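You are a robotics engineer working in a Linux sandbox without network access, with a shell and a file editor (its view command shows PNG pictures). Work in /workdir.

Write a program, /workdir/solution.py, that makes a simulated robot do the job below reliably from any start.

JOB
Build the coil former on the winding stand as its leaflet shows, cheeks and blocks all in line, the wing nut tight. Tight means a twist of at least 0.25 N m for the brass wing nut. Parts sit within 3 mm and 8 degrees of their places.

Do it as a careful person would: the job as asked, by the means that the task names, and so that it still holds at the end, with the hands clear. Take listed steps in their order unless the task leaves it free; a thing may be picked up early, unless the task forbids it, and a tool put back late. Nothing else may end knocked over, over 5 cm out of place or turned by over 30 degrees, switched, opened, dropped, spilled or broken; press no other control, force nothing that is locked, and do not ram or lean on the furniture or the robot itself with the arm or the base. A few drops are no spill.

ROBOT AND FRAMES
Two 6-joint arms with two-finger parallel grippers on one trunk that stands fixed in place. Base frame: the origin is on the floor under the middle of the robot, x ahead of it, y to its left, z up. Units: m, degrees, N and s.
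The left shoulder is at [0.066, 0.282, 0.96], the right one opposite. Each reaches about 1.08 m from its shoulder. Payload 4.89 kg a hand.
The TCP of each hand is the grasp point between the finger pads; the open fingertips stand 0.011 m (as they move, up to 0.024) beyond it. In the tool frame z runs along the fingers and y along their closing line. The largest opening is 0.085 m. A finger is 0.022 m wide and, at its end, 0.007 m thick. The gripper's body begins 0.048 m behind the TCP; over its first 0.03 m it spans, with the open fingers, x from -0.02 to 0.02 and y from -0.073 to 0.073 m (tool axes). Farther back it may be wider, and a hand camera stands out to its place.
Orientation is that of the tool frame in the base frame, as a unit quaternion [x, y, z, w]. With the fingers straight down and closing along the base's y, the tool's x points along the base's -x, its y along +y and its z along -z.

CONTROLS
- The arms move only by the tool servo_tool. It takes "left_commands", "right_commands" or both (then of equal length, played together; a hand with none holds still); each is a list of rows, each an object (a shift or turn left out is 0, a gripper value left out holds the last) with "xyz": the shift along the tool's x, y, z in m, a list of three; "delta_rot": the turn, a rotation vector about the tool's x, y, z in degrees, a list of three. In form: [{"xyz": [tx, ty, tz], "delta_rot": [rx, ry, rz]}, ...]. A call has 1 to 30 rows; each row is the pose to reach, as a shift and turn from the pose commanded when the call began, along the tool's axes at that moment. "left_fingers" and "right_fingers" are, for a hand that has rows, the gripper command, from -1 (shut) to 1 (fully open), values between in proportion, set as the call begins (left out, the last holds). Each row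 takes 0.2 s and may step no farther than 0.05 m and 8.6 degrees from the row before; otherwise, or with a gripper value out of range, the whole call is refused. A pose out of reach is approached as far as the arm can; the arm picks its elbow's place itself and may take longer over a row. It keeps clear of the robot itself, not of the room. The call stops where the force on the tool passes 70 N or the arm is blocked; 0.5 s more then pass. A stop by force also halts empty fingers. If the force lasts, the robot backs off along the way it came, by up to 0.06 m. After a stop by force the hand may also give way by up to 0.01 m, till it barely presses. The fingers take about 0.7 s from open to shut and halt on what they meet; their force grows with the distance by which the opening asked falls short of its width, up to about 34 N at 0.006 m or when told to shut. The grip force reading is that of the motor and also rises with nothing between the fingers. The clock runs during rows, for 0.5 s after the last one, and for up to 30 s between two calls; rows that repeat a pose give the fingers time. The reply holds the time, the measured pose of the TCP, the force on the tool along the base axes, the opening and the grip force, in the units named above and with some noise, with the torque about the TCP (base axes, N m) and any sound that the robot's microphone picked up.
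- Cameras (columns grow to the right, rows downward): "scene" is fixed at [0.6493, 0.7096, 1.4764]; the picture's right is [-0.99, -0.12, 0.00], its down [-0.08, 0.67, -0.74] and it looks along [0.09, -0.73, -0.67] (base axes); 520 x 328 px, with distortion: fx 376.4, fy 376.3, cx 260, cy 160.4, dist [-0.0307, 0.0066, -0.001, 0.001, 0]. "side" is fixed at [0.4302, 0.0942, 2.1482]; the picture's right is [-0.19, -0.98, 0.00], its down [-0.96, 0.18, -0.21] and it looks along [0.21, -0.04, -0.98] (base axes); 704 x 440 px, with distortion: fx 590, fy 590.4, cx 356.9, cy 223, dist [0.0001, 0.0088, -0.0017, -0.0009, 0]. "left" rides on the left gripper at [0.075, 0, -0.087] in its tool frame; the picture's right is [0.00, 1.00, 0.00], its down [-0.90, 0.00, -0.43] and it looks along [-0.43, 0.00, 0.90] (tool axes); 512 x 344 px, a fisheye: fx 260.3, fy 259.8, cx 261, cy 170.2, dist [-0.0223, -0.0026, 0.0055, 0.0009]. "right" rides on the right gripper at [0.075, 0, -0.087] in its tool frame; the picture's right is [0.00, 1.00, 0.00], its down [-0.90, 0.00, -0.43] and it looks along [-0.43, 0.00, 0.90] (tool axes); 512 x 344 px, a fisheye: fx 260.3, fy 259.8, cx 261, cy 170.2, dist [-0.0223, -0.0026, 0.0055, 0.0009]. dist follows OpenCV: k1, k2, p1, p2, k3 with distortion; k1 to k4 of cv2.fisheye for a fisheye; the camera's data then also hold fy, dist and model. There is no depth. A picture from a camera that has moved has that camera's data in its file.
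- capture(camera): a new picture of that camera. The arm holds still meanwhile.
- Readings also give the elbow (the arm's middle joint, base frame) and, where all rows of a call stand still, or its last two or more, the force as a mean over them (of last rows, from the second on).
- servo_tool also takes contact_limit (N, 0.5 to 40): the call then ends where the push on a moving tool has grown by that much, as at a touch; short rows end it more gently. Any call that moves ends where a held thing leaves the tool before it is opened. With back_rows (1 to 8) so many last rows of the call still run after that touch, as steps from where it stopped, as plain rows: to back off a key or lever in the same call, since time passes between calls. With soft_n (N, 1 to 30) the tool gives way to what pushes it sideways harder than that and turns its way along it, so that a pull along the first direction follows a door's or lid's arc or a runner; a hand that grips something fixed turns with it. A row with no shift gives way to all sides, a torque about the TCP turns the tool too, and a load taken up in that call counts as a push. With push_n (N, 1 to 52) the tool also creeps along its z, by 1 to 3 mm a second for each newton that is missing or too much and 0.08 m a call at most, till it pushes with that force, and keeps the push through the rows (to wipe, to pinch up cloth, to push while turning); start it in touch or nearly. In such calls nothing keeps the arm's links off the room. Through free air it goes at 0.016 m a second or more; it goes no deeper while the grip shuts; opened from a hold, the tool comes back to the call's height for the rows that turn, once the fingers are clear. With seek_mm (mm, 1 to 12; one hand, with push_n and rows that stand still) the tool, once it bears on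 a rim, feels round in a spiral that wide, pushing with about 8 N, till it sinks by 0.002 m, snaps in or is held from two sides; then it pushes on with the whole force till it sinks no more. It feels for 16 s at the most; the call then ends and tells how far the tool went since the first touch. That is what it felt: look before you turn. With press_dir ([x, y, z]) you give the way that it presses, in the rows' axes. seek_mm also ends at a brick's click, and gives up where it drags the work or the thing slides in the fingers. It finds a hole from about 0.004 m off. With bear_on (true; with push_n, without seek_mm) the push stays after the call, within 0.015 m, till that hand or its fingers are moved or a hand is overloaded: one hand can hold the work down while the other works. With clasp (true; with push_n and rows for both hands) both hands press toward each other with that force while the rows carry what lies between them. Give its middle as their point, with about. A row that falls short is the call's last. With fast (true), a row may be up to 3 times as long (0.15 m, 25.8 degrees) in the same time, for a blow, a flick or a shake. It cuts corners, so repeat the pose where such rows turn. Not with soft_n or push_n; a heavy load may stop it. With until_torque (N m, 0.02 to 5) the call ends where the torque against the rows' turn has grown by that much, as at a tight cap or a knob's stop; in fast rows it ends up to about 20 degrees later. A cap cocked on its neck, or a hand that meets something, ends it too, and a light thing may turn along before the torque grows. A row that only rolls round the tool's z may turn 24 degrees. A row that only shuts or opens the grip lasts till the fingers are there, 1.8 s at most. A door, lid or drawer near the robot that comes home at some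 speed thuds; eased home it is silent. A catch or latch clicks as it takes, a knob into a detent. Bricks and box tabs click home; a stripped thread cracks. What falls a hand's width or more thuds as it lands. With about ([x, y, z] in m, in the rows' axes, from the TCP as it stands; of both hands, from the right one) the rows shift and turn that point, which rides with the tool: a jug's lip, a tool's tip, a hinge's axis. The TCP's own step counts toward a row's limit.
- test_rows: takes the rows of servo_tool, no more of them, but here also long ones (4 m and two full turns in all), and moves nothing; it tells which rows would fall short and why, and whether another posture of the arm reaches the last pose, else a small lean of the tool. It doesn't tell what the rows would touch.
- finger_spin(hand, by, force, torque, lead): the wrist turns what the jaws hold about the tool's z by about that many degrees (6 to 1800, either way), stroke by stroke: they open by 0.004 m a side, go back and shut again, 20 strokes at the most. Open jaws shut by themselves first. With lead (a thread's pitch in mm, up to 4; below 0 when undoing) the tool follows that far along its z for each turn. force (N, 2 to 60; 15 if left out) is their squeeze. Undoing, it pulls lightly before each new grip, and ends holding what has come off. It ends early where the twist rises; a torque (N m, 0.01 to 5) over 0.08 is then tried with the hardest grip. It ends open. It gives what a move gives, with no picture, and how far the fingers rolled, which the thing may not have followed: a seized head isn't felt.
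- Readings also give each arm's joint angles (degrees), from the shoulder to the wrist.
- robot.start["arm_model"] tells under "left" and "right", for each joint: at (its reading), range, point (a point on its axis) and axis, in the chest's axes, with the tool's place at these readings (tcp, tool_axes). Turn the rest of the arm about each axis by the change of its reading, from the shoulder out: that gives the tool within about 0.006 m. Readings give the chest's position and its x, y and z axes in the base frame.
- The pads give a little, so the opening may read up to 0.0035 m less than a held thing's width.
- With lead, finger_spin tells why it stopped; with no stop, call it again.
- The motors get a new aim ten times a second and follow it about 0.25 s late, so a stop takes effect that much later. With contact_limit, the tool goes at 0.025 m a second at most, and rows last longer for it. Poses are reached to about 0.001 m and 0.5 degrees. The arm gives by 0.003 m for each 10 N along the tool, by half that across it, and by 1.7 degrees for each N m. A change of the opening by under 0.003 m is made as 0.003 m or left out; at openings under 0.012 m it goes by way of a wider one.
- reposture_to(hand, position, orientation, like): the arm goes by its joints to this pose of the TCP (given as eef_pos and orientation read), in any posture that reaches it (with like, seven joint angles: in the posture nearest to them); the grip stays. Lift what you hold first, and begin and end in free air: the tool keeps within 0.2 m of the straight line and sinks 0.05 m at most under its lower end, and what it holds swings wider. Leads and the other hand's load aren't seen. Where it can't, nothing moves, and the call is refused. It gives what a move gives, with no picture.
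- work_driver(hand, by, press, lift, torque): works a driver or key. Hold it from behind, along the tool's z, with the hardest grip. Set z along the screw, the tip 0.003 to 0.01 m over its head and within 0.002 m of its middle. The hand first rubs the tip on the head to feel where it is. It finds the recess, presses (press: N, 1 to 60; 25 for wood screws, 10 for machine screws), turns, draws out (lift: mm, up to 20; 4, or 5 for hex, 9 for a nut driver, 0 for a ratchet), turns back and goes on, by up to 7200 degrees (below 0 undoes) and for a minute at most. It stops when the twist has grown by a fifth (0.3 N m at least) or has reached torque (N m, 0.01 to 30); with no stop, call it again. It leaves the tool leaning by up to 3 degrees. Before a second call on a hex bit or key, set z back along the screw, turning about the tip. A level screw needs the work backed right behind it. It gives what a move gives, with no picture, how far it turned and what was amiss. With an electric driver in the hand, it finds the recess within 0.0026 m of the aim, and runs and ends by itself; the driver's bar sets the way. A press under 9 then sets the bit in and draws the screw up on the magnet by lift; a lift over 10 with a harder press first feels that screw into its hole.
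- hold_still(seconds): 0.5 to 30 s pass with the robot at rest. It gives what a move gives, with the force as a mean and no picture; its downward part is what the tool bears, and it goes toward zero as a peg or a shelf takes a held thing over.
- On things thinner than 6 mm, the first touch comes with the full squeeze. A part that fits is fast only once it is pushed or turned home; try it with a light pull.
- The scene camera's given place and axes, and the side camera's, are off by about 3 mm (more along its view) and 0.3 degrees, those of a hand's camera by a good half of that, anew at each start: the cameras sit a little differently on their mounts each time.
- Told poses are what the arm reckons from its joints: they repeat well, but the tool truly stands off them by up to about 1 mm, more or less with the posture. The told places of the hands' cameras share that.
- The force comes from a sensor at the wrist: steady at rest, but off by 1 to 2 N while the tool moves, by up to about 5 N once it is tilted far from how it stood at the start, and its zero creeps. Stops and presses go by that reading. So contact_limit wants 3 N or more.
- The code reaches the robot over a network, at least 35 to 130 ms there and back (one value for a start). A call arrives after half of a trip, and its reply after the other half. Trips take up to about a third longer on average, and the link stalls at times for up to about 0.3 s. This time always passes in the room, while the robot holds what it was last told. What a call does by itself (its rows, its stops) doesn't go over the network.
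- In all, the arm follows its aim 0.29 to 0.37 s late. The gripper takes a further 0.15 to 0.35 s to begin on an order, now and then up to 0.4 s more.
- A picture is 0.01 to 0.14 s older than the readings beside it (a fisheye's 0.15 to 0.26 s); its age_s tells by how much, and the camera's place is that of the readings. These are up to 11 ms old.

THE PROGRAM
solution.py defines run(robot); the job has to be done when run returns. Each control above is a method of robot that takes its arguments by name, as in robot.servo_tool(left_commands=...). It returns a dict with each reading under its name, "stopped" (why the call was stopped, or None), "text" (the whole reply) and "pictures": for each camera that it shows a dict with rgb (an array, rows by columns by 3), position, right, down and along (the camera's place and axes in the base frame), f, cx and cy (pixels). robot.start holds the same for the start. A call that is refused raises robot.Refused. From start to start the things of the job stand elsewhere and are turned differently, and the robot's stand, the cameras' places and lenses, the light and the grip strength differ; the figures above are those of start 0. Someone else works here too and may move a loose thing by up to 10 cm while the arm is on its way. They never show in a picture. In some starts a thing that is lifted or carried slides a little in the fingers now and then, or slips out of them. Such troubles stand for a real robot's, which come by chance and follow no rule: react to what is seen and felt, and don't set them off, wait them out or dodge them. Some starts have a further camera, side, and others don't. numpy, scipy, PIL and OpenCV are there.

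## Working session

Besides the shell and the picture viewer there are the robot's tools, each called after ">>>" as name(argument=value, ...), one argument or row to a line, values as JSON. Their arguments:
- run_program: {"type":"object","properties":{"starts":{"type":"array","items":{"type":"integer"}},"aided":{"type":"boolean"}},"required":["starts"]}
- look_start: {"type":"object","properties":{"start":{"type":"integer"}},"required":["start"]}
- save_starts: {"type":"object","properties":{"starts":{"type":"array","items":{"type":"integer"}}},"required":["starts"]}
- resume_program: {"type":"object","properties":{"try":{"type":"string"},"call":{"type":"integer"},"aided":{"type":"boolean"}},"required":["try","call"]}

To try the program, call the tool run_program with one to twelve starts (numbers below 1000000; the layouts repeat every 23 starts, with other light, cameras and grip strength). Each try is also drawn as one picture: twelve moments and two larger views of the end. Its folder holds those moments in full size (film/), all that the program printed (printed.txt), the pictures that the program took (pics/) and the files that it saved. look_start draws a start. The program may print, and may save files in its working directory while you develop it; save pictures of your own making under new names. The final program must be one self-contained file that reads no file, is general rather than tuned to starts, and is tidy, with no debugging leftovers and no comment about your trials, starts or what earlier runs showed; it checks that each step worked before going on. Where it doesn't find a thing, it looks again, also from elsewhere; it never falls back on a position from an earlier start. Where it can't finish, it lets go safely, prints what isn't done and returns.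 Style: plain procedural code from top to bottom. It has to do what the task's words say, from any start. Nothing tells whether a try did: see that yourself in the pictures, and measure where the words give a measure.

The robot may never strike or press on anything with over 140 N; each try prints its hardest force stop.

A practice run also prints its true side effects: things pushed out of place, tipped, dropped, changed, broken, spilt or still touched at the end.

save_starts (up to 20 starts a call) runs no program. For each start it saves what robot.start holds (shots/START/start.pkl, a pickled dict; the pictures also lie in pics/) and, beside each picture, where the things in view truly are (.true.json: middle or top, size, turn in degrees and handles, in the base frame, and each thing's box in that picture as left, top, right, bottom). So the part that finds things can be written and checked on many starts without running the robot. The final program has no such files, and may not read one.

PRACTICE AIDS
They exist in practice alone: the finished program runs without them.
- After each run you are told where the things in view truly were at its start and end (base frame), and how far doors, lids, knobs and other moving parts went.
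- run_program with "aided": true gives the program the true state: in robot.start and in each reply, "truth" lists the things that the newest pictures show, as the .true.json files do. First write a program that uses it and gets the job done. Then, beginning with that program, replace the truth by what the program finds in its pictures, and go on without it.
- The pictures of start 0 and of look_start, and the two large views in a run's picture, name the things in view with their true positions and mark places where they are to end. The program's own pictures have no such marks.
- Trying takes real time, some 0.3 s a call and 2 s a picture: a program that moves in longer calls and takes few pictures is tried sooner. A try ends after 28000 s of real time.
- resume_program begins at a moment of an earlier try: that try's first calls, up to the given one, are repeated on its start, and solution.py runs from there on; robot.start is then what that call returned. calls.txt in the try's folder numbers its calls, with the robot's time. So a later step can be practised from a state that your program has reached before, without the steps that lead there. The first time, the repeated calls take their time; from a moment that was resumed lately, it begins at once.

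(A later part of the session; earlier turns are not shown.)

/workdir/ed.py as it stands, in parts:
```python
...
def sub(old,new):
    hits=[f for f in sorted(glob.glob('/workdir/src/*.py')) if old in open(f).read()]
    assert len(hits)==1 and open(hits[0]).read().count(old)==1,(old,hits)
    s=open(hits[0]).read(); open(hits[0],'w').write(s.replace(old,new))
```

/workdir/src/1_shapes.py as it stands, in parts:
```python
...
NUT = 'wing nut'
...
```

```bash
cd /workdir && cat src/5_plan.py src/6_job.py
```

```text
# ---------------------------------------------------------------- choosing a grip

def grip_width(name):
    return SPAN if name == NUT else SHAPES[name]['size'][1]


def corners_of(name, pose):
    return apply(pose, np.vstack([solid.reshape(-1, 3) for solid in SHAPES[name]['solids']]))


def neighbours(job, name):
    """The obstacles round a part, without what it rests on."""
    raised = corners_of(name, job['places'][name])[:, 2].min() > BENCH + BOARD / 2
    return obstacles(job, [name, 'board'] if raised else [name])


def grips(name, pose):
    """Ways to take a part across its width, or the nut by its wing tips, as (cost, tool pose).

    The hand leans about the closing line; a negative lean puts its camera over the part.
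    """
    length, _, height = SHAPES[name]['size']
    foot = corners_of(name, pose)[:, 2].min()
    middle, yaws, offsets, best_lean = apply(pose, UP * height / 2), (0, 180), (0, 0.14, -0.14, 0.26, -0.26), -30
    if name == NUT:
        middle, yaws, offsets, best_lean, height = apply(pose, UP * WING_TIP), (90, 270), (0,), 40, 0.005
    elif name == 'collar':
        yaws, offsets = range(0, 360, 30), (0,)
    overhangs = 'cheek' in name and foot > BENCH + RIBS - 0.002
    floor = max(foot + (-0.004 if overhangs else 0.0015), middle[2] - 0.01)
    pad = np.array(list(itertools.product(np.linspace(-0.011, 0.011, 23), [0], np.linspace(0, -0.03, 31))))
    pad += UP * tip_depth(grip_width(name))
    for yaw, lean, offset in itertools.product(yaws, (-48, -40, -30, -20, -10, 0, 10, 20, 30, 40), offsets):
        points = apply(turn(y=-lean) @ DOWN, pad)
        rise = floor - middle[2] - points[:, 2].min()
        touching = points[abs(points[:, 2] + rise) <= height / 2]
        place = shift([offset * length - touching[:, 0].mean(), 0, rise])
        tool = shift(middle) @ turn(z=heading(pose[:, 0]) + yaw) @ place @ turn(y=-lean) @ DOWN
        cost = abs(abs(lean) - abs(best_lean)) / 30 + 0.6 * (lean * best_lean < 0) + 6 * abs(offset)
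        yield cost + 3 * ramp(len(touching), 60, 10), tool


def seat_of(job, hand, name):
    """Where a part belongs, as this arm sees the stand. The nut's is where its thread begins."""
    below = sum(SHAPES[part]['size'][2] for part in (STACK + [NUT])[:(STACK + [NUT]).index(name)])
    return job['stands'][hand] @ shift(UP * (STUD - LEAD_IN if name == NUT else PLATE + below))


def seats(job, hand, name):
    """The ways a part may sit on the stand, as (cost, pose)."""
    if hand not in job['stands']:
        return []
    return [(0, seat_of(job, hand, name) @ turn(z=yaw)) for yaw in range(0, 360, 20 if name in ('collar', NUT) else 180)]


def free_spots(job, name, near):
    """Roomy points of the bench within easy reach, best first. They lie between places where things have lain."""
    hulls = obstacles(job, [name])
    spots = []
    for one, two in itertools.combinations(job['bench'], 2):
        spot = (one + two) / 2
        far = min(norm((spot - arm_base(hand))[:2]) for hand in job['stands'])
        spots.append((clearance(hulls, spot[None], 0.06) - 0.4 * max(0, far - 0.72)
                      - 0.05 * norm(spot - near[:3, 3]), spot))
    return [spot for _, spot in best_first(spots)]


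def stopovers(job, hand, name, near):
    """Places to lay a part down for a better grip, as (cost, pose): its length, or the wings, toward the arm."""
    rest = turn(z=-90) @ SHAPES[NUT]['rests'][0] if name == NUT else np.eye(4)
    return [(4 + rank / 5 + abs(wrap(yaw, SHAPES[name]['period'])) / 45,
             shift(spot) @ turn(z=heading(outward(hand, spot)) + yaw) @ rest)
            for rank, spot in enumerate(free_spots(job, name, near)[:3]) for yaw in range(0, 360, 30)]


def over_stud(job, pose):
    """The same pose just above the stud's end, where it lies on the stand; else a little above its place."""
    stand = job['places']['stand']
    on_stand = norm((pose - stand)[:2, 3]) < 0.01
    return shift(UP * (stand[2, 3] + STUD + 0.006 - pose[2, 3] if on_stand else 0.03)) @ pose


def best_goal(job, hulls, hand, name, held, goals, limit=np.inf):
    """The least awkward of these places for a held part, as (cost, pose); the pose is None if none will do."""
    best = limit, None
    for cost, goal in sorted(goals, key=lambda item: item[0]):
        tool = goal @ inv(held)
        lean = 180 - tilt_of(tool)
        cost += 2 * ramp(lean, 50, 80) + abs(posture(hand, tool)[1]) / 1000
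        if lean < 80 and cost < best[0]:
            cost += strain([], hand, over_stud(job, goal) @ inv(held), 0)
            cost += strain(hulls, hand, tool, grip_width(name) + 0.014) if cost < best[0] else 0
            if cost < best[0]:
                best = cost, goal
    return best


def best_grip(job, name):
    """The best way to take a part to its seat, or else to a better place: (hand, tool pose, opening), or None."""
    pose = job['places'][name]
    hulls, round_it = obstacles(job, [name] + job['mounted']), neighbours(job, name)
    least, best = np.inf, None
    for hand in hands_for(pose[:3, 3]):
        goals = seats(job, hand, name) + stopovers(job, hand, name, pose)
        for cost, tool in sorted(grips(name, pose), key=lambda item: item[0]):
            cost += 0.3 * (not is_near(tool, tool_of(job, hand), 0.06, 8))
            if cost < least:
                extra, gap = min((strain(round_it, hand, tool, grip_width(name) + slack) + tight, grip_width(name) + slack)
                                 for slack, tight in ((0.018, 0), (0.008, 0.5)))
                if cost + extra < least:
                    onward, goal = best_goal(job, hulls, hand, name, inv(tool) @ pose, goals, least - cost - extra)
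                    if goal is not None:
                        least, best = cost + extra + onward, (hand, tool, gap)
    return best


def best_drag(job, name):
    """How shut fingertips can slide a part to more room and easier reach: (hand, tool pose, shift), or None."""
    pose, hulls = job['places'][name], neighbours(job, name)
    body, bench = apply(pose, skin(SHAPES[name]['solids'], 0.008)), ConvexHull(np.array(job['bench'])[:, :2]).equations
    top = np.r_[apply(pose, UP * 0.006)[:2], body[:, 2].max()]
    ways = []
    for yaw, length in itertools.product(range(0, 360, 20), (0.05, 0.09)):
        way = turn(z=yaw)[:3, 0] * length
        rooms = [clearance(hulls, body + way * share) for share in np.linspace(0, 1, 9)]
        if min(rooms[1:]) >= min(rooms[0], 0.008) and (bench @ np.r_[(top + way)[:2], 1]).max() < 0:
            ways.append((rooms[-1], way))
    least, best = np.inf, None
    for hand, yaw, lean in itertools.product(SIDES, range(0, 360, 20), (0, 20, -20, 40, -40, -50)):
        tool = shift(top) @ turn(z=yaw) @ turn(y=-lean) @ DOWN @ shift([-0.011 * np.sign(lean), 0, -tip_depth(0)])
        cost = abs(lean) / 40 + abs(posture(hand, tool)[1]) / 500 + strain(hulls, hand, tool, 0)
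        for gain, way in best_first((60 * room - 20 * way @ outward(hand, top), way) for room, way in ways):
            if cost - gain < least and strain(hulls, hand, shift(way) @ tool, 0) < 2:
                least, best = cost - gain, (hand, tool, way)
    return best


# ---------------------------------------------------------------- handling the parts

def feel_to(job, hand, goal, stride=0.002, beyond=0.0, limit=4):
    """Move slowly to a goal and so far below it, and stop at a touch. Returns how far above the goal that was."""
    go_straight(job, hand, shift(UP * -beyond) @ goal, stride, contact_limit=limit)
    return (tool_of(job, hand) - goal)[2, 3]


def drag(job, name):
    """Slide a part that no grip can take by pressing the shut fingertips on it."""
    plan = best_drag(job, name)
    if plan is None:
        raise RuntimeError(f'no hand can get at the {name}')
    hand, tool, way = plan
    before = job['places'][name]
    travel(job, hand, shift(UP * 0.04) @ tool, WIDEST)
    if recheck(job, look(job, hand), name, 0.03) and norm((job['places'][name] - before)[:2, 3]) < 0.01:
        tool = shift((job['places'][name] - before)[:3, 3]) @ tool
        go_straight(job, hand, shift(UP * 0.02) @ tool)
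        set_gap(job, hand, 0)
        if abs(feel_to(job, hand, tool, 0.0012, 0.006)) < 0.004:
            tool = tool_of(job, hand)
            go_straight(job, hand, shift(way) @ tool, 0.004, push_n=6, press_dir=(-tool[2, :3]).tolist())
            job['places'][name] = shift(way) @ job['places'][name]
        raise_by(job, hand, 0.04, 0.01)
    relocate(job, name)


def approach(job, name):
    """Bring a hand over a part, and see that it lies there still. Returns the grip to use, or None."""
    plan = best_grip(job, name)
    if plan is None:
        drag(job, name)
        return None
    for _ in range(3):
        hand, tool, gap = plan
        travel(job, hand, shift(UP * 0.035) @ tool, gap)
        if not recheck(job, look(job, hand), name, 0.03):
            break
        plan = best_grip(job, name)
        if plan is None:
            break
        if plan[0] == hand and is_near(tool, plan[1], 0.012, 12):
            return plan
    relocate(job, name)
    return None


def pick(job, name):
    """Take a part. Returns the hand that holds it, or None."""
    plan = approach(job, name)
    if plan is None:
        return None
    hand, tool, gap = plan
    go_straight(job, hand, shift(UP * 0.025) @ tool, gap=gap)
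    if feel_to(job, hand, tool, 0.003) < 0.004:
        job['held'] = name, inv(tool_of(job, hand)) @ job['places'][name]
        if abs(set_gap(job, hand, 0) - grip_width(name)) < 0.004:
            raise_by(job, hand, 0.03, 0.008)
            job['places'].pop(name)
            return hand
        set_gap(job, hand, gap)
    job['held'] = None
    raise_by(job, hand, 0.04, 0.01)
    relocate(job, name)
    return None


def holds(job, hand):
    return gap_of(job, hand) > 0.003


def inspect_grip(job, hand):
    """See how the held part sits in the fingers: as high as it was taken, unless it has slid. False if it is gone."""
    name, held = job['held']
    if not holds(job, hand):
        return False
    view, tool = look(job, hand), tool_of(job, hand)
    seen, pose, _ = fit([view], SHAPES[name], tool @ held, (0.003, 0.003, 0.00005, 0.5, 0.5, 2))
    first = seen  # DEV
    if seen < 0.75:
        pad = UP * (tip_depth(grip_width(name)) - 0.006)
        guesses = [tool @ shift([x, 0, z]) @ about(pad, turn(y=angle)) @ held
                   for x, z, angle in itertools.product((0, 0.007, -0.007), (0, 0.005), (0, 14, -14))]
        fits = [fit([view], SHAPES[name], guess, (0.005, 0.001, 0.003, 1, 5, 2), tool[:3, :3],
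                    reaches=(12, 8, 6, 4, 3, 2, 1.5))[:2] for guess in guesses]
        seen, pose = best_first(fits + [(seen + 0.08, pose)])[0]
    job['held'] = name, inv(tool) @ pose
    say(f'  {name} {hand} lean {np.degrees(np.arcsin(-tool[2, 0])):.0f}: seen {first:.2f} {seen:.2f} change', (job['held'][1] - held)[:3, 3] * 1000, turn_of(job['held'][1] @ inv(held)), 'y', job['held'][1][1:2, 3] * 1000)  # DEV
    return seen > 0.4


def let_go(job, hand):
    """Open the fingers and lift them clear of the part."""
    name, held = job['held']
    job['places'][name], job['held'] = tool_of(job, hand) @ held, None
    set_gap(job, hand, gap_of(job, hand) + 0.014)
    raise_by(job, hand, (over_stud(job, job['places'][name]) - job['places'][name])[2, 3] + 0.02, 0.012)


def lower_onto_seat(job, hand, seat, may_seek):
    """Slide the held part down the arbor, giving way to its chamfers. True once it lies on its seat."""
    name, held = job['held']
    goal, hover = seat @ inv(held), over_stud(job, seat) @ inv(held)
    go_straight(job, hand, hover, 0.006)
    free, short = reading(job, hand, 'force'), [np.inf, np.inf]
    while len(short) < 10 and holds(job, hand):
        short.append(feel_to(job, hand, goal, 0.0012, 0.004, 7))
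        say('    stop', (tool_of(job, hand) - seat @ inv(held))[:3, 3] * 1000, reading(job, hand, 'force') - free, bool(job['readings']['stopped']))  # DEV
        if short[-1] < (0.0015 if name == NUT else 0.0025) and holds(job, hand):
            return True
        if short[-1] > short[-3] - 0.0005:
            if not may_seek:
                break
            may_seek = False
            follow(job, hand, [tool_of(job, hand)] * 3, push_n=8, seek_mm=4, press_dir=(-goal[2, :3]).tolist())
            goal = shift((tool_of(job, hand) - goal)[:3, 3] * LEVEL) @ goal
        aside = (tool_of(job, hand) - goal)[:3, 3] + 0.0002 * (reading(job, hand, 'force') - free)
        goal = shift(np.clip(aside, -0.001, 0.001) * LEVEL) @ goal
        go_straight(job, hand, shift(UP * ((tool_of(job, hand) - goal)[2, 3] + 0.0005)) @ goal)
    raise_by(job, hand, (hover - tool_of(job, hand))[2, 3] + 0.004, 0.004)
    return False


def put_down(job, hand):
    """Lay the held part on a free spot of the bench, turned for a good grip if the hand can do that."""
    name, held = job['held']
    now = tool_of(job, hand) @ held
    if holds(job, hand):
        goal = best_goal(job, obstacles(job), hand, name, held, stopovers(job, hand, name, now))[1]
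        if goal is None:
            foot = np.r_[now[:2, 3], corners_of(name, now)[:, 2].min()]
            goal = shift(free_spots(job, name, now)[0] - foot) @ now
        travel(job, hand, shift(UP * 0.035) @ goal @ inv(held))
        feel_to(job, hand, goal @ inv(held), beyond=0.004)
        let_go(job, hand)
    job['held'] = None


def deliver(job, hand):
    """Thread the held part onto the stand. False where it was lost, or had to be laid down for another grip."""
    name, missed = job['held'][0], False
    for _ in range(5):
        held = job['held'][1]
        seat = best_goal(job, obstacles(job, job['mounted']), hand, name, held, seats(job, hand, name))[1]
        if seat is None or not holds(job, hand):
            break
        travel(job, hand, shift(UP * 0.02) @ over_stud(job, seat) @ inv(held))
        if not inspect_grip(job, hand):
            break
        if is_near(held, job['held'][1], 0.005, 5):
            if lower_onto_seat(job, hand, seat, missed):
                let_go(job, hand)
                return True
            missed = True
    put_down(job, hand)
    return False


def mount(job, name):
    """Bring a part to its seat on the stand."""
    for _ in range(12):
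        if name not in job['places']:
            relocate(job, name)
        hand = pick(job, name)
        if hand and deliver(job, hand):
            job['mounted'].append(name)
            return
    raise RuntimeError(f'the {name} would not go onto the stand')
```

```bash
cd /workdir && cat src/7_nut.py src/8_run.py devtail.py build.sh dev.py ed.py
```

```text
# ---------------------------------------------------------------- the wing nut

FORK = 0.029                # opening at which the fingers drive the wings without clamping the boss
SLACK = 42                  # the wings trail the fingers by this angle
CLEAR = 0.068               # opening at which the fingers pass the wings
STROKE_END = 115            # roll of the wrist at the end of a stroke
TIGHT = 0.45                # twist in N m that the nut is given, well over the 0.25 asked
STACK_TOP = PLATE + sum(SHAPES[part]['size'][2] for part in STACK)


def fork_pose(job, hand, height):
    """The pose that straddles a nut at this height on the stand; it leans no more than the reach demands."""
    wings = apply(job['stands'][hand], UP * (height + 0.016))
    upright = shift(wings + UP * (tip_depth(FORK) - 0.01)) @ DOWN
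    poses = [about(wings, leaning(hand, wings, lean)) @ upright for lean in range(20)]
    return next((pose for pose in poses if posture(hand, pose)[0] > 0.006), poses[-1])


def fork_cost(job, hand):
    fork = fork_pose(job, hand, STUD)
    hulls = obstacles(job, ['stand', NUT] + STACK)
    return 180 - tilt_of(fork) + max(strain(hulls, hand, rolled(hand, fork, roll), CLEAR) for roll in range(-160, 130, 40))


def rolled(hand, tool, roll):
    return tool @ turn(z=roll - posture(hand, tool)[1])


def roll_to(job, hand, fork, roll, stride, **options):
    start = posture(hand, tool_of(job, hand))[1]
    rolls = np.linspace(start, roll, 2 + int(abs(roll - start) / stride))[1:]
    return follow(job, hand, [rolled(hand, fork, angle) for angle in rolls], **options)


def see_nut(job, hand):
    """Look how the nut sits on the stud. Returns its height on the stand, or None if it is not there."""
    stand = job['stands'][hand]
    for yaw in (0, 60, -60):
        view = look_at(job, apply(stand, UP * STUD), 0.13, [hand], yaw)
        fits = [fit([view], SHAPES[NUT], stand @ shift(UP * height) @ turn(z=wings),
                    (0.0001, 0.0001, 0.003, 0.3, 0.3, 10))[:2]
                for height in np.linspace(STACK_TOP, STUD, 3) for wings in range(0, 180, 15) if view]
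        seen, pose = best_first(fits + [(0, None)])[0]
        print(f'  see_nut {seen:.2f}', brief(inv(stand) @ pose))  # DEV
        if seen > 0.45:
            job['places'][NUT] = pose
            return (inv(stand) @ pose)[2, 3]
    return None


def twist_home(job, hand, fork, idle):
    """Turn on by single degrees till the wrist feels the full twist. False if the nut still runs freely."""
    for step in range(25):
        follow(job, hand, [rolled(hand, fork, posture(hand, tool_of(job, hand))[1] + 1.2)] * 3)
        twist = reading(job, hand, 'ft_torque')[2] - idle
        if twist > TIGHT:
            print('  twist', twist, step)  # DEV
            return True
        if step > 8 and twist < 0.1:
            break
    return False


def run_down(job, hand, height):
    """Screw the nut down by half turns, slowly where it nears the collar. True once it bears the full twist."""
    fork = fork_pose(job, hand, height)
    wings = posture(hand, fork)[1] + heading((inv(fork) @ job['places'][NUT])[:, 0])
    wings = wrap(wings + 70, 180) - 70
    travel(job, hand, shift(UP * 0.03) @ rolled(hand, fork, wings), CLEAR)
    tight, astride = False, feel_to(job, hand, rolled(hand, fork, wings), 0.003) < 0.003
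    while astride and not tight and height > STACK_TOP - 0.003:
        fork, idle = fork_pose(job, hand, max(height, STACK_TOP)), reading(job, hand, 'ft_torque')[2]
        set_gap(job, hand, FORK)
        if not roll_to(job, hand, fork, STROKE_END, 20 if height > STACK_TOP + 0.0025 else 2.5, until_torque=0.3):
            tight = twist_home(job, hand, fork, idle)
        reached = posture(hand, tool_of(job, hand))[1]
        roll_to(job, hand, fork, reached - 10, 20)
        set_gap(job, hand, CLEAR)
        if tight or reached < STROKE_END - 30:
            break
        height -= PITCH * (reached - SLACK - wings) / 360
        wings = reached - SLACK - 180
        roll_to(job, hand, fork, wings, 20)
    raise_by(job, hand, 0.04, 0.012)
    return tight


def fasten_nut(job):
    """Set the nut on the stud and screw it down till it is both tight and seen to sit on the collar."""
    hand = min(job['stands'], key=lambda hand: fork_cost(job, hand))
    tight = False
    for _ in range(7):
        if NUT not in job['mounted']:
            mount(job, NUT)
        height = see_nut(job, hand)
        if height is None:
            job['mounted'].remove(NUT)
            job['places'].pop(NUT)
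        elif tight and height < STACK_TOP + 0.0025:
            return
        else:
            tight = run_down(job, hand, height)
    raise RuntimeError('the wing nut does not come down tight on the collar')


# ---------------------------------------------------------------- the job

def build(job):
    find_stand(job)
    for hand in SIDES:
        measure_stand(job, hand)
    if not job['stands']:
        raise RuntimeError('neither hand gets a clear view of the stand')
    survey(job)
    job['bench'] = [pose[:3, 3] * LEVEL + UP * BENCH for pose in job['places'].values()]
    for name in STACK:
        mount(job, name)
    fasten_nut(job)


def withdraw(job):
    """Lay down what is still held and take the working hand away."""
    hand = job['working']
    if job['held']:
        put_down(job, hand)
    if hand:
        park(job, hand)


def run(robot):
    job = {'robot': robot, 'readings': dict(robot.start),
           'places': {},        # where each thing is, by its name
           'bench': [],         # points that are known to lie on the bench
           'stands': {},        # the stand as each arm sees it
           'lenses': {hand: np.eye(4) for hand in SIDES},
           'working': None,     # the hand that is not parked
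           'held': None,        # the name of the part in that hand, and its pose in the tool frame
           'mounted': []}
    try:
        build(job)
        print('The coil former is built and its wing nut is tight.')
    except (RuntimeError, robot.Refused) as trouble:
        left = [f'mounting the {name}' for name in STACK + [NUT] if name not in job['mounted']]
        print(f"Stopped: {trouble}. Not done: {', '.join(left + ['tightening the wing nut'])}.")
    try:
        withdraw(job)
    except (RuntimeError, robot.Refused) as trouble:
        print(f'The hand could not be taken clear: {trouble}.')


# ================= development only
import pickle, time, traceback
np.set_printoptions(precision=1, suppress=True, linewidth=200)
LOG = []
TXT = open('trace.txt', 'w')
def say(*a): print(*a, file=TXT, flush=True)
_look = look
def look(job, camera, blockers=()):
    view = _look(job, camera, blockers)
    who = [f.name for f in traceback.extract_stack()[-4:-1]]
    rec = {k: v for k, v in view.items() if k not in ('colours', 'clear', 'pose')}
    rec['rgb'] = view['rgb'].astype(np.uint8)
    LOG.append(dict(who=who, camera=camera, pic=rec, lens=job['lenses'].get(camera), places=dict(job['places']), held=job['held'], stands=dict(job['stands']),
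                    tool=tool_of(job, camera) if camera in SIDES else None, gap=gap_of(job, camera) if camera in SIDES else None, call=CALLS[0], truth=TRUTH[0]))
    say(f'   [look {len(LOG) - 1} call {CALLS[0]}] {camera} {who}')
    return view
CALLS = [0]; TRUTH = [None]
class Counter:
    def __init__(self, robot): self._r = robot
    def __getattr__(self, k):
        v = getattr(self._r, k)
        if k in ('start', 'Refused'): return v
        def f(**a):
            CALLS[0] += 1
            r = v(**a)
            if 'thud' in r['text'] or 'crack' in r['text'] or 'left the' in r['text']: print('  !! call', CALLS[0], [l for l in r['text'].split('\n') if 'thud' in l or 'crack' in l or 'left the' in l])
            if k == 'capture': TRUTH[0] = r.get('truth')
            if k == 'servo_tool' and (r['stopped'] or VERBOSE[0] or 'out of reach' in r['text'] or 'thud' in r['text']):
                h = 'left' if 'left_commands' in a else 'right'
                extra = [l for l in r['text'].split('\n') if not l.startswith(('left_', 'right_', 'chest', 't:')) and 'allow a turn' not in l]
                say(f'   [call {CALLS[0]}] t', r['t'], h, len(a[h + '_commands']), r[h + '_eef_pos'], 'F', r[h + '_force'], 'T', r[h + '_ft_torque'], 'gap', r[h + '_finger_gap'], r[h + '_grip_force'], 'j7', r[h + '_joint angles'][-1], ' '.join(extra)[:200])
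            return r
        return f
VERBOSE = [0]
def brief(x):
    if isinstance(x, np.ndarray) and x.shape == (4, 4): return f'<{x[:3, 3] * 1000} yaw {heading(x[:, 0]):.1f} tilt {tilt_of(x):.1f}>'
    if isinstance(x, dict): return 'view' if 'rgb' in x else 'job' if 'robot' in x else 'shape' if 'solids' in x else '{' + ', '.join(f'{k}: {brief(v)}' for k, v in x.items()) + '}'
    if isinstance(x, (list, tuple)): return '[' + ', '.join(brief(v) for v in x[:6]) + ']'
    if isinstance(x, (float, np.floating)): return f'{x:.4f}'
    return str(x)
def trace(name, verbose=False):
    if name not in globals(): return
    g = globals()[name]
    def f(*a, **k):
        VERBOSE[0] += verbose
        try: r = g(*a, **k)
        finally: VERBOSE[0] -= verbose
        if name in ('relocate', 'drag', 'put_down'): print('  *', name, [v for v in a if isinstance(v, str)], CALLS[0])
        say(f'{name}({", ".join(v for v in a if isinstance(v, str))}) @{CALLS[0]} -> {brief(r)}')
        return r
    globals()[name] = f
TRACE = ['best_grip', 'best_drag', 'recheck', 'pick', 'inspect_grip', 'mount', 'survey', 'relocate', 'put_down']; TRACE_V = ['deliver', 'drag', 'feel_to', 'set_gap', 'run_down']
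for n in TRACE: trace(n)
for n in TRACE_V: trace(n, True)
_run = run
def run(robot):
    t = time.time(), time.process_time()
    try: _run(Counter(robot))
    finally:
        pickle.dump(LOG, open('log.pkl', 'wb'))
        print('calls', CALLS[0], 'looks', len(LOG), 'real', round(time.time() - t[0]), 'cpu', round(time.process_time() - t[1]))
_mount = mount
def mount(job, name):
    def dump(tag): pickle.dump({k: v for k, v in job.items() if k not in ('robot', 'readings')}, open(f'job_{CALLS[0]}.pkl', 'wb'))
    dump(0); _mount(job, name); dump(1)
#!/bin/bash
cd /workdir
if [ "$1" = final ]; then cat src/[0-9]*.py | grep -v '# DEV$' > solution.py; else cat src/[0-9]*.py devtail.py $1 > solution.py; fi
python3 -m py_compile solution.py && wc -l solution.py
import pickle, glob, json, os, time, sys
for f in sorted(glob.glob('/workdir/src/[0-9]*.py')): exec(compile(open(f).read(), f, 'exec'))
from vis0 import sheet
np.set_printoptions(precision=2, suppress=True, linewidth=220)
lay = pickle.load(open('/workdir/layouts.pkl', 'rb'))
def short(n): return {'brass wing nut': NUT, 'steel clamp collar': 'collar', 'ribbed parts board':'board','coil former leaflet':'leaflet','white wire spool':'spool'}.get(n, n.replace(' former', ''))
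def overlay(view, shape, pose, scale=4, pad=10, size=None):
    P, E, n, c, d = find_edges(view, shape, pose, 1.5); uv = project(view, P)
    lo = np.clip(uv.min(0) - pad, 0, np.array(view['rgb'].shape[1::-1])-20).astype(int); hi = np.maximum((uv.max(0) + pad).astype(int),lo+20)
    im = view['rgb'][lo[1]:hi[1], lo[0]:hi[0]].astype(np.uint8)
    if size: scale = size / max(im.shape)
    im = cv2.resize(im, None, fx=scale, fy=scale, interpolation=cv2.INTER_CUBIC)
    for p, w in zip(uv, c):
        if w > 0: cv2.circle(im, tuple(np.round((p - lo + .5) * scale - .5).astype(int).tolist()), 1 if scale>2.5 else 0, (0, 255, 0) if w > .5 else (0, 160, 255), -1)
    return im
def start_views(d):
    out = {}
    for cam, pic in d['pictures'].items():
        b = []
        if cam in ('left', 'right'):
            T = shift(d[cam + '_eef_pos']); T[:3, :3] = Rotation.from_quat(d[cam + '_orientation']).as_matrix()
            b = [apply(T, s) for s in jaw_solids(.085)]
        out[cam] = make_view(pic, b)
    return out

def load(run):
    return pickle.load(open(f'/workdir/runs/{run}/log.pkl','rb'))
def view_of(e, lens=None, blockers=()):
    if e['tool'] is None: return make_view(e['pic'])
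    return make_view(e['pic'], [apply(e['tool'], s) for s in jaw_solids(e['gap'])]+list(blockers), e['lens'] if lens is None else lens)
def brief(x): return f'<{(x[:3, 3]*1000).round(1)} yaw {heading(x[:, 0]):.1f} tilt {tilt_of(x):.1f}>'
def truth_of(s):
    out={}
    for t in lay[s%23][2]:
        n=short(t['name'])
        if n=='large cheek': n='second large cheek' if 'first large cheek' in out else 'first large cheek'
        out[n]=np.array(t['centre'])
    st=lay[s%23]; R=turn(z=round(st[1]/90)*90-90)
    for n,p in {'blue carton':(.73,-.47),'red carton':(.88,-.5),'spool':(1.15,-.28)}.items(): out[n]=st[0]+apply(R,[p[0]-.85,p[1]-.01,0])
    out['board']=np.mean([v for k,v in out.items() if 'cheek' in k],axis=0)
    return out
import re,glob
def rep(name,new):
    for f in sorted(glob.glob('/workdir/src/*.py')):
        s=open(f).read()
        m=re.search(r'^def '+name+r'\(.*?\n\n\n|^def '+name+r'\(.*\Z',s,re.S|re.M)
        if m:
            open(f,'w').write(s[:m.start()]+(new.strip('\n')+('\n\n\n' if m.group().endswith('\n\n\n') else '\n') if new else '')+s[m.end():]); return
    raise KeyError(name)
def sub(old,new):
    hits=[f for f in sorted(glob.glob('/workdir/src/*.py')) if old in open(f).read()]
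    assert len(hits)==1 and open(hits[0]).read().count(old)==1,(old,hits)
    s=open(hits[0]).read(); open(hits[0],'w').write(s.replace(old,new))
```

```bash
cd /workdir && python3 - <<'E'
from ed import *
sub("""        if seen > 0.45:
            job['places'][NUT] = pose""","""        if seen > 0.55:
            job['places'][NUT] = pose""")
E
./build.sh
```

```text
1300 solution.py
```

>>> run_program(
  starts=[3,4,15,20],
  aided=true,
)

```text
start 3: the program ran to its end; ended at 108 s after 52 calls; force stops 0; side effects: none; picture: runs/014_start3/film.png
truly, at the start (base frame, m): large former cheek middle [0.357, 0.101, 0.75], turned 93.0 degrees; large former block middle [0.817, 0.165, 0.736], turned -1.0 degrees; large former cheek middle [0.481, -0.049, 0.75], turned 95.0 degrees; medium former block middle [0.943, 0.137, 0.736], turned 9.0 degrees; medium former cheek middle [0.371, -0.059, 0.75], turned 97.0 degrees; small former block middle [0.611, -0.028, 0.736], turned -102.0 degrees; small former cheek middle [0.467, 0.11, 0.75], turned 99.0 degrees; steel clamp collar middle [0.836, -0.082, 0.735], turned -150.0 degrees; brass wing nut middle [0.82, 0.247, 0.742], turned -81.0 degrees; coil former leaflet middle [0.533, 0.33, 0.863], turned -4.0 degrees; ribbed parts board middle [0.419, 0.026, 0.739], turned 5.0 degrees; white wire spool middle [0.93, 0.4, 0.763], turned 0.0 degrees
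truly, at the end (base frame, m): large former cheek middle [0.357, 0.101, 0.75], turned 93.0 degrees; large former block middle [0.817, 0.165, 0.736], turned -1.0 degrees; large former cheek middle [0.48, -0.049, 0.75], turned 95.0 degrees; medium former block middle [0.943, 0.137, 0.736], turned 9.0 degrees; medium former cheek middle [0.371, -0.059, 0.75], turned 97.0 degrees; small former block middle [0.611, -0.028, 0.736], turned -102.0 degrees; small former cheek middle [0.467, 0.11, 0.75], turned 99.0 degrees; steel clamp collar middle [0.836, -0.082, 0.735], turned -150.0 degrees; brass wing nut middle [0.82, 0.247, 0.742], turned -81.0 degrees; coil former leaflet middle [0.533, 0.33, 0.863], turned -4.0 degrees
  !! call 47 ['stopped in row 1 (left hand): the held thing left the tool; the commanded pose is now the measured one']
Stopped: the left hand was stopped: stopped in row 1 (left hand): the held thing left the tool; the commanded pose is now the measured one. Not done: mounting the first large cheek, mounting the large block, mounting the second large cheek, mounting the medium block, mounting the medium cheek, mounting the small block, mounting the small cheek, mounting the collar, mounting the wing nut, tightening the wing nut.
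  * put_down ['left'] 51
calls 52 looks 20 real 87 cpu 18

start 4: the program ran to its end; ended at 346 s after 166 calls; force stops 0; side effects: none; picture: runs/014_start4/film.png
truly, at the start (base frame, m): large former cheek middle [0.932, 0.208, 0.75], turned -4.0 degrees; large former block middle [0.685, -0.245, 0.736], turned -117.0 degrees; large former cheek middle [0.769, 0.103, 0.75], turned -2.0 degrees; medium former block middle [0.966, -0.275, 0.736], turned -87.0 degrees; medium former cheek middle [0.773, 0.213, 0.75], turned 0.0 degrees; small former block middle [0.771, -0.06, 0.736], turned 3.0 degrees; small former cheek middle [0.929, 0.098, 0.75], turned 2.0 degrees; steel clamp collar middle [0.918, -0.039, 0.735], turned 17.0 degrees; brass wing nut middle [0.644, -0.44, 0.742], turned 55.0 degrees
truly, at the end (base frame, m): large former cheek middle [0.85, -0.091, 0.8], turned -90.0 degrees; large former block middle [0.85, -0.09, 0.791], turned 90.0 degrees; large former cheek middle [0.85, -0.09, 0.782], turned 90.0 degrees; medium former block middle [0.85, -0.09, 0.809], turned -90.0 degrees; medium former cheek middle [0.773, 0.25, 0.74], turned -2.0 degrees; small former block middle [0.771, -0.06, 0.736], turned 3.0 degrees; small former cheek middle [0.929, 0.098, 0.75], turned 2.0 degrees; steel clamp collar middle [0.918, -0.039, 0.735], turned 17.0 degrees; brass wing nut middle [0.644, -0.44, 0.742], turned 55.0 degrees
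truly, parts that move: brown spares mailer left inner wall turns from 90 (shut) to 0 (open) degrees: -0 at the start, -0 to -0 on the way, -0 at the end
  * relocate ['medium block'] 90
  !! call 112 ['stopped in row 4 (left hand): the held thing left the tool; the commanded pose is now the measured one']
  * put_down ['left'] 113
  * relocate ['medium cheek'] 121
  * relocate ['medium cheek'] 125
  * relocate ['medium cheek'] 129
  * relocate ['medium cheek'] 133
  * relocate ['medium cheek'] 137
  * relocate ['medium cheek'] 141
  * relocate ['medium cheek'] 145
  * relocate ['medium cheek'] 149
  * relocate ['medium cheek'] 153
  * relocate ['medium cheek'] 157
  * relocate ['medium cheek'] 161
  * relocate ['medium cheek'] 165
Stopped: the medium cheek would not go onto the stand. Not done: mounting the medium cheek, mounting the small block, mounting the small cheek, mounting the collar, mounting the wing nut, tightening the wing nut.
calls 166 looks 55 real 310 cpu 35

start 15: the program ran to its end; ended at 109 s after 52 calls; force stops 0; side effects: none; picture: runs/014_start15/film.png
truly, at the start (base frame, m): large former cheek middle [0.959, 0.265, 0.75], turned -19.0 degrees; large former block middle [0.84, -0.142, 0.736], turned -56.0 degrees; large former cheek middle [0.774, 0.207, 0.75], turned -17.0 degrees; medium former block middle [0.727, -0.258, 0.736], turned -113.0 degrees; medium former cheek middle [0.806, 0.312, 0.75], turned -15.0 degrees; small former block middle [0.716, 0.005, 0.736], turned 50.0 degrees; small former cheek middle [0.927, 0.16, 0.75], turned -13.0 degrees; steel clamp collar middle [0.802, -0.006, 0.735], turned -19.0 degrees; brass wing nut middle [0.828, -0.266, 0.742], turned -48.0 degrees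; ribbed parts board middle [0.866, 0.236, 0.739], turned -107.0 degrees
truly, at the end (base frame, m): large former cheek middle [0.959, 0.264, 0.75], turned -20.0 degrees; large former block middle [0.84, -0.142, 0.736], turned -56.0 degrees; large former cheek middle [0.774, 0.207, 0.75], turned -17.0 degrees; medium former block middle [0.727, -0.258, 0.736], turned -113.0 degrees; medium former cheek middle [0.806, 0.312, 0.75], turned -15.0 degrees; small former block middle [0.716, 0.005, 0.736], turned 50.0 degrees; small former cheek middle [0.927, 0.16, 0.75], turned -13.0 degrees; steel clamp collar middle [0.802, -0.006, 0.735], turned -19.0 degrees; brass wing nut middle [0.828, -0.266, 0.742], turned -48.0 degrees
truly, parts that move: brown spares mailer left inner wall turns from 90 (shut) to 0 (open) degrees: -0 at the start, -0 to -0 on the way, -0 at the end
  !! call 47 ['heard: thud', 'stopped in row 5 (left hand): the held thing left the tool; the commanded pose is now the measured one']
Stopped: the left hand was stopped: stopped in row 5 (left hand): the held thing left the tool; the commanded pose is now the measured one. Not done: mounting the first large cheek, mounting the large block, mounting the second large cheek, mounting the medium block, mounting the medium cheek, mounting the small block, mounting the small cheek, mounting the collar, mounting the wing nut, tightening the wing nut.
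  * put_down ['left'] 51
calls 52 looks 20 real 76 cpu 18

start 20: the program ran to its end; ended at 606 s after 250 calls; force stops 0; side effects: none; picture: runs/014_start20/film.png
truly, at the start (base frame, m): large former cheek middle [0.38, 0.139, 0.75], turned 72.0 degrees; large former block middle [0.621, -0.087, 0.736], turned -162.0 degrees; large former cheek middle [0.441, -0.046, 0.75], turned 74.0 degrees; medium former block middle [0.772, 0.176, 0.736], turned 90.0 degrees; medium former cheek middle [0.335, -0.015, 0.75], turned 76.0 degrees; small former block middle [0.733, -0.068, 0.736], turned 28.0 degrees; small former cheek middle [0.485, 0.108, 0.75], turned 78.0 degrees; steel clamp collar middle [0.768, 0.047, 0.735], turned -113.0 degrees; brass wing nut middle [0.926, 0.036, 0.742], turned 135.0 degrees; coil former leaflet middle [0.586, 0.37, 0.863], turned 6.0 degrees; ribbed parts board middle [0.41, 0.047, 0.739], turned -16.0 degrees
truly, at the end (base frame, m): large former cheek middle [0.64, 0.1, 0.8], turned 180.0 degrees; large former block middle [0.64, 0.1, 0.791], turned -180.0 degrees; large former cheek middle [0.64, 0.1, 0.782], turned -180.0 degrees; medium former block middle [0.64, 0.1, 0.809], turned 180.0 degrees; medium former cheek middle [0.64, 0.1, 0.818], turned -180.0 degrees; small former block middle [0.64, 0.1, 0.827], turned 180.0 degrees; small former cheek middle [0.64, 0.1, 0.836], turned -180.0 degrees; steel clamp collar middle [0.64, 0.1, 0.844], turned -31.0 degrees; brass wing nut middle [0.682, -0.078, 0.741], turned -61.0 degrees; coil former leaflet middle [0.586, 0.37, 0.863], turned 6.0 degrees
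truly, parts that move: brown spares mailer left inner wall turns from 90 (shut) to 0 (open) degrees: -0 at the start, -0 to -0 on the way, -0 at the end; brown spares mailer left wall top turns from 90 (shut) to 0 (open) degrees: -0 at the start, -0 to -0 on the way, -0 at the end; brown spares mailer left outer wall turns from 90 (shut) to 0 (open) degrees: -0 at the start, -0 to -0 on the way, -0 at the end
  * put_down ['right'] 183
  * relocate ['wing nut'] 189
  * relocate ['wing nut'] 195
  * relocate ['wing nut'] 201
  * relocate ['wing nut'] 207
  * relocate ['wing nut'] 213
  * relocate ['wing nut'] 219
  * relocate ['wing nut'] 225
  * relocate ['wing nut'] 231
  * relocate ['wing nut'] 237
  * relocate ['wing nut'] 243
  * relocate ['wing nut'] 249
Stopped: the wing nut would not go onto the stand. Not done: mounting the wing nut, tightening the wing nut.
calls 250 looks 60 real 515 cpu 34
```

```bash
cd /workdir && for s in 3 15; do echo == $s; tail -n 28 runs/014_start$s/trace.txt | cut -c1-330; done; echo == 4; grep -n "" runs/014_start4/trace.txt | sed -n '/medium cheek/,$p' | head -60 | cut -c1-330; echo == 20;  sed -n '/wing nut/,$p' runs/014_start20/trace.txt | head -50 | cut -c1-330
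```

```text
== 3
   [look 7 call 16] left ['run', 'build', 'measure_stand']
   [look 8 call 18] left ['run', 'build', 'measure_stand']
   [look 9 call 20] left ['run', 'build', 'measure_stand']
   [look 10 call 23] right ['run', 'build', 'measure_stand']
   [look 11 call 25] right ['run', 'build', 'measure_stand']
   [look 12 call 27] right ['run', 'build', 'measure_stand']
   [look 13 call 29] right ['run', 'build', 'measure_stand']
   [look 14 call 31] right ['run', 'build', 'measure_stand']
   [look 15 call 33] right ['run', 'build', 'measure_stand']
   [look 16 call 36] left ['f', 'survey', 'look_at']
   [look 17 call 38] left ['f', 'survey', 'look_at']
   [look 18 call 40] left ['f', 'survey', 'look_at']
survey() @40 -> None
best_grip(first large cheek) @40 -> [left, <[478.9 -53.7 766.2] yaw 94.8 tilt 140.0>, 0.0751]
   [look 19 call 42] left ['f', 'pick', 'approach']
recheck(first large cheek) @42 -> True
best_grip(first large cheek) @42 -> [left, <[480.7 -54.7 766.6] yaw 94.7 tilt 140.0>, 0.0751]
   [call 44] t 88.6 left 9 [0.4805, -0.0541, 0.7665] F [-0.9, 0.1, 1.3] T [-0.12, -0.08, -0.03] gap 0.0751 0.0 j7 -32.8 
feel_to(left) @44 -> -0.0001
   [call 45] t 90.9 left 3 [0.4807, -0.0542, 0.7666] F [-1.3, 0.4, 1.1] T [-0.15, -0.15, -0.08] gap 0.0581 28.4 j7 -32.9 
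set_gap(left) @45 -> 0.0581
pick(first large cheek) @46 -> left
   [call 47] t 93.2 left 19 [0.4806, -0.0546, 0.8056] F [-0.9, 0.3, 0.4] T [-0.06, -0.08, -0.07] gap 0.0055 0.1 j7 -32.9 stopped in row 1 (left hand): the held thing left the tool; the commanded pose is now the measured one
   [call 49] t 99.9 left 20 [0.7158, -0.0566, 0.7553] F [-1.9, 0.2, 0.3] T [0.03, -0.25, -0.07] gap 0.0 22.4 j7 -127.2 stopped in row 16 (left hand): the force on the tool changed by as much as was asked; the commanded pose now lies on the row's line, as far along as the tool got
feel_to(left) @49 -> 0.0073
   [call 50] t 101.8 left 3 [0.7158, -0.0566, 0.7556] F [-1.9, -0.2, 0.7] T [0.05, -0.25, -0.05] gap 0.0139 0.1 j7 -127.2 
set_gap(left) @50 -> 0.0139
put_down(left) @51 -> None
== 15
   [look 7 call 16] left ['run', 'build', 'measure_stand']
   [look 8 call 18] left ['run', 'build', 'measure_stand']
   [look 9 call 20] left ['run', 'build', 'measure_stand']
   [look 10 call 23] right ['run', 'build', 'measure_stand']
   [look 11 call 25] right ['run', 'build', 'measure_stand']
   [look 12 call 27] right ['run', 'build', 'measure_stand']
   [look 13 call 29] right ['run', 'build', 'measure_stand']
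   [look 14 call 31] right ['run', 'build', 'measure_stand']
   [look 15 call 33] right ['run', 'build', 'measure_stand']
   [look 16 call 35] right ['f', 'survey', 'look_at']
   [look 17 call 38] left ['f', 'survey', 'look_at']
   [look 18 call 40] left ['f', 'survey', 'look_at']
survey() @40 -> None
best_grip(first large cheek) @40 -> [left, <[953.5 267.4 766.2] yaw 160.8 tilt 140.0>, 0.0751]
   [look 19 call 42] left ['f', 'pick', 'approach']
recheck(first large cheek) @42 -> True
best_grip(first large cheek) @42 -> [left, <[954.4 266.7 766.4] yaw 160.8 tilt 140.0>, 0.0751]
   [call 44] t 86.7 left 9 [0.9546, 0.2663, 0.7665] F [-0.4, -2.1, -1.7] T [0.11, -0.1, 0.18] gap 0.0753 0.0 j7 -17.0 
feel_to(left) @44 -> 0.0001
   [call 45] t 88.6 left 3 [0.9547, 0.2664, 0.7665] F [-0.2, -2.0, -1.6] T [0.1, -0.12, 0.15] gap 0.0581 21.5 j7 -17.0 
set_gap(left) @45 -> 0.0581
pick(first large cheek) @46 -> left
   [call 47] t 91.7 left 18 [0.9546, 0.2666, 0.9203] F [0.0, -1.9, -2.1] T [0.08, -0.1, 0.15] gap 0.0443 0.7 j7 -17.0 heard: thud stopped in row 5 (left hand): the held thing left the tool; the commanded pose is now the measured one
   [call 49] t 100.5 left 20 [0.7191, -0.1219, 0.7556] F [0.1, -2.1, -1.3] T [0.01, -0.06, 0.13] gap 0.0 17.5 j7 -8.7 stopped in row 17 (left hand): the force on the tool changed by as much as was asked; the commanded pose now lies on the row's line, as far along as the tool got
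feel_to(left) @49 -> 0.0074
   [call 50] t 102.2 left 3 [0.719, -0.1219, 0.7559] F [-0.1, -2.1, -0.5] T [0.02, 0.0, 0.09] gap 0.014 0.1 j7 -8.7 
set_gap(left) @50 -> 0.0140
put_down(left) @51 -> None
== 4
128:best_grip(medium cheek) @105 -> [left, <[775.1 215.5 768.2] yaw 180.0 tilt 150.0>, 0.0662]
129:   [look 29 call 108] left ['f', 'pick', 'approach']
130:recheck(medium cheek) @108 -> True
131:best_grip(medium cheek) @108 -> [left, <[776.5 213.  768.6] yaw 179.6 tilt 150.0>, 0.0662]
132:   [call 110] t 264.1 left 9 [0.7763, 0.2135, 0.7682] F [1.6, -1.1, 2.9] T [0.09, 0.02, -0.01] gap 0.066 0.1 j7 3.9 
133:feel_to(left) @110 -> -0.0004
134:   [call 111] t 266.3 left 3 [0.7765, 0.2135, 0.7683] F [1.9, -0.8, 3.1] T [0.06, 0.04, -0.02] gap 0.0493 36.3 j7 3.9 
135:set_gap(left) @111 -> 0.0493
136:   [call 112] t 268.1 left 4 [0.7763, 0.2135, 0.799] F [1.5, -1.4, 2.5] T [0.12, 0.05, -0.07] gap 0.0235 2.0 j7 3.9 stopped in row 4 (left hand): the held thing left the tool; the commanded pose is now the measured one
137:pick(medium cheek) @112 -> left
138:   [call 113] t 272.9 left 20 [0.8483, -0.084, 0.9064] F [2.7, -2.0, 2.0] T [0.33, 0.3, -0.19] gap 0.0 28.6 j7 109.1 
139:inspect_grip(left) @113 -> False
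140:put_down(left) @113 -> None
141:deliver(left) @113 -> False
142:   [look 30 call 116] right ['f', 'survey', 'look_at']
143:   [look 31 call 118] right ['f', 'survey', 'look_at']
144:   [look 32 call 121] left ['f', 'survey', 'look_at']
145:survey() @121 -> None
146:relocate(medium cheek) @121 -> None
147:best_grip(medium cheek) @121 -> [left, <[774.5 250.2 767.9] yaw 177.4 tilt 150.0>, 0.0662]
148:   [look 33 call 123] left ['f', 'pick', 'approach']
149:recheck(medium cheek) @123 -> False
150:   [look 34 call 125] left ['f', 'relocate', 'look_at']
151:recheck(medium cheek) @125 -> True
152:relocate(medium cheek) @125 -> None
153:pick(medium cheek) @125 -> None
154:best_grip(medium cheek) @125 -> [left, <[770.5 250.3 767.9] yaw 178.0 tilt 150.0>, 0.0662]
155:   [look 35 call 127] left ['f', 'pick', 'approach']
156:recheck(medium cheek) @127 -> False
157:   [look 36 call 129] left ['f', 'relocate', 'look_at']
158:recheck(medium cheek) @129 -> True
159:relocate(medium cheek) @129 -> None
160:pick(medium cheek) @129 -> None
161:best_grip(medium cheek) @129 -> [left, <[770.8 250.5 768. ] yaw 178.3 tilt 150.0>, 0.0662]
162:   [look 37 call 131] left ['f', 'pick', 'approach']
163:recheck(medium cheek) @131 -> False
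164:   [look 38 call 133] left ['f', 'relocate', 'look_at']
165:recheck(medium cheek) @133 -> True
166:relocate(medium cheek) @133 -> None
167:pick(medium cheek) @133 -> None
168:best_grip(medium cheek) @133 -> [left, <[770.1 250.8 768. ] yaw 177.6 tilt 150.0>, 0.0662]
169:   [look 39 call 135] left ['f', 'pick', 'approach']
170:recheck(medium cheek) @135 -> False
171:   [look 40 call 137] left ['f', 'relocate', 'look_at']
172:recheck(medium cheek) @137 -> True
173:relocate(medium cheek) @137 -> None
174:pick(medium cheek) @137 -> None
175:best_grip(medium cheek) @137 -> [left, <[769.9 250.9 768. ] yaw 178.3 tilt 150.0>, 0.0662]
176:   [look 41 call 139] left ['f', 'pick', 'approach']
177:recheck(medium cheek) @139 -> False
178:   [look 42 call 141] left ['f', 'relocate', 'look_at']
179:recheck(medium cheek) @141 -> True
180:relocate(medium cheek) @141 -> None
181:pick(medium cheek) @141 -> None
182:best_grip(medium cheek) @141 -> [left, <[770.5 250.5 768. ] yaw 178.3 tilt 150.0>, 0.0662]
183:   [look 43 call 143] left ['f', 'pick', 'approach']
184:recheck(medium cheek) @143 -> False
185:   [look 44 call 145] left ['f', 'relocate', 'look_at']
186:recheck(medium cheek) @145 -> True
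187:relocate(medium cheek) @145 -> None
== 20
best_grip(wing nut) @172 -> [right, <[927.8  35.1 754.7] yaw 45.2 tilt 140.0>, 0.0720]
   [look 37 call 175] right ['f', 'pick', 'approach']
recheck(wing nut) @175 -> True
best_grip(wing nut) @175 -> [right, <[927.   37.  754.8] yaw 45.3 tilt 140.0>, 0.0720]
   [call 177] t 409.5 right 9 [0.928, 0.0375, 0.7548] F [0.4, 0.9, 1.1] T [-0.25, 0.08, -0.04] gap 0.072 0.0 j7 156.2 
feel_to(right) @177 -> -0.0000
   [call 178] t 411.8 right 3 [0.928, 0.0374, 0.7549] F [0.5, 1.0, 1.0] T [-0.25, 0.08, -0.03] gap 0.0536 27.7 j7 156.2 
set_gap(right) @178 -> 0.0536
pick(wing nut) @179 -> right
   [call 180] t 419.7 right 28 [0.6795, -0.0771, 0.7908] F [1.1, 1.1, -2.6] T [-0.14, 0.28, 0.06] gap 0.0536 26.5 j7 -7.1 
   [call 181] t 424.6 right 21 [0.6791, -0.0772, 0.7546] F [0.3, 0.4, -1.5] T [-0.1, 0.22, 0.05] gap 0.0536 27.3 j7 -6.8 stopped in row 21 (right hand): the force on the tool changed by as much as was asked; the commanded pose now lies on the row's line, as far along as the tool got
feel_to(right) @181 -> -0.0001
   [call 182] t 426.3 right 3 [0.6791, -0.0772, 0.7546] F [0.4, 0.7, -2.1] T [-0.1, 0.22, 0.06] gap 0.0684 0.1 j7 -6.8 
set_gap(right) @182 -> 0.0684
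   [call 183] t 428.0 right 5 [0.679, -0.0772, 0.8049] F [0.0, 0.4, -2.4] T [-0.1, 0.21, 0.04] gap 0.0684 0.1 j7 -6.8 
put_down(right) @183 -> None
deliver(right) @183 -> False
best_grip(wing nut) @183 -> [left, <[668.7 -83.3 754.6] yaw -151.4 tilt 140.0>, 0.0720]
   [look 38 call 186] left ['f', 'pick', 'approach']
recheck(wing nut) @186 -> False
   [look 39 call 189] right ['f', 'relocate', 'look_at']
recheck(wing nut) @189 -> True
relocate(wing nut) @189 -> None
pick(wing nut) @189 -> None
best_grip(wing nut) @189 -> [left, <[671.  -83.8 754.7] yaw -151.5 tilt 140.0>, 0.0720]
   [look 40 call 192] left ['f', 'pick', 'approach']
recheck(wing nut) @192 -> False
   [look 41 call 195] right ['f', 'relocate', 'look_at']
recheck(wing nut) @195 -> True
relocate(wing nut) @195 -> None
pick(wing nut) @195 -> None
best_grip(wing nut) @195 -> [left, <[672.4 -83.7 754.7] yaw -150.8 tilt 140.0>, 0.0720]
   [look 42 call 198] left ['f', 'pick', 'approach']
recheck(wing nut) @198 -> False
   [look 43 call 201] right ['f', 'relocate', 'look_at']
recheck(wing nut) @201 -> True
relocate(wing nut) @201 -> None
pick(wing nut) @201 -> None
best_grip(wing nut) @201 -> [left, <[671.6 -83.  754.7] yaw -150.5 tilt 140.0>, 0.0720]
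   [look 44 call 204] left ['f', 'pick', 'approach']
recheck(wing nut) @204 -> False
   [look 45 call 207] right ['f', 'relocate', 'look_at']
recheck(wing nut) @207 -> True
relocate(wing nut) @207 -> None
pick(wing nut) @207 -> None
best_grip(wing nut) @207 -> [left, <[670.9 -83.2 754.7] yaw -151.8 tilt 140.0>, 0.0720]
   [look 46 call 210] left ['f', 'pick', 'approach']
recheck(wing nut) @210 -> False
   [look 47 call 213] right ['f', 'relocate', 'look_at']
recheck(wing nut) @213 -> True
```

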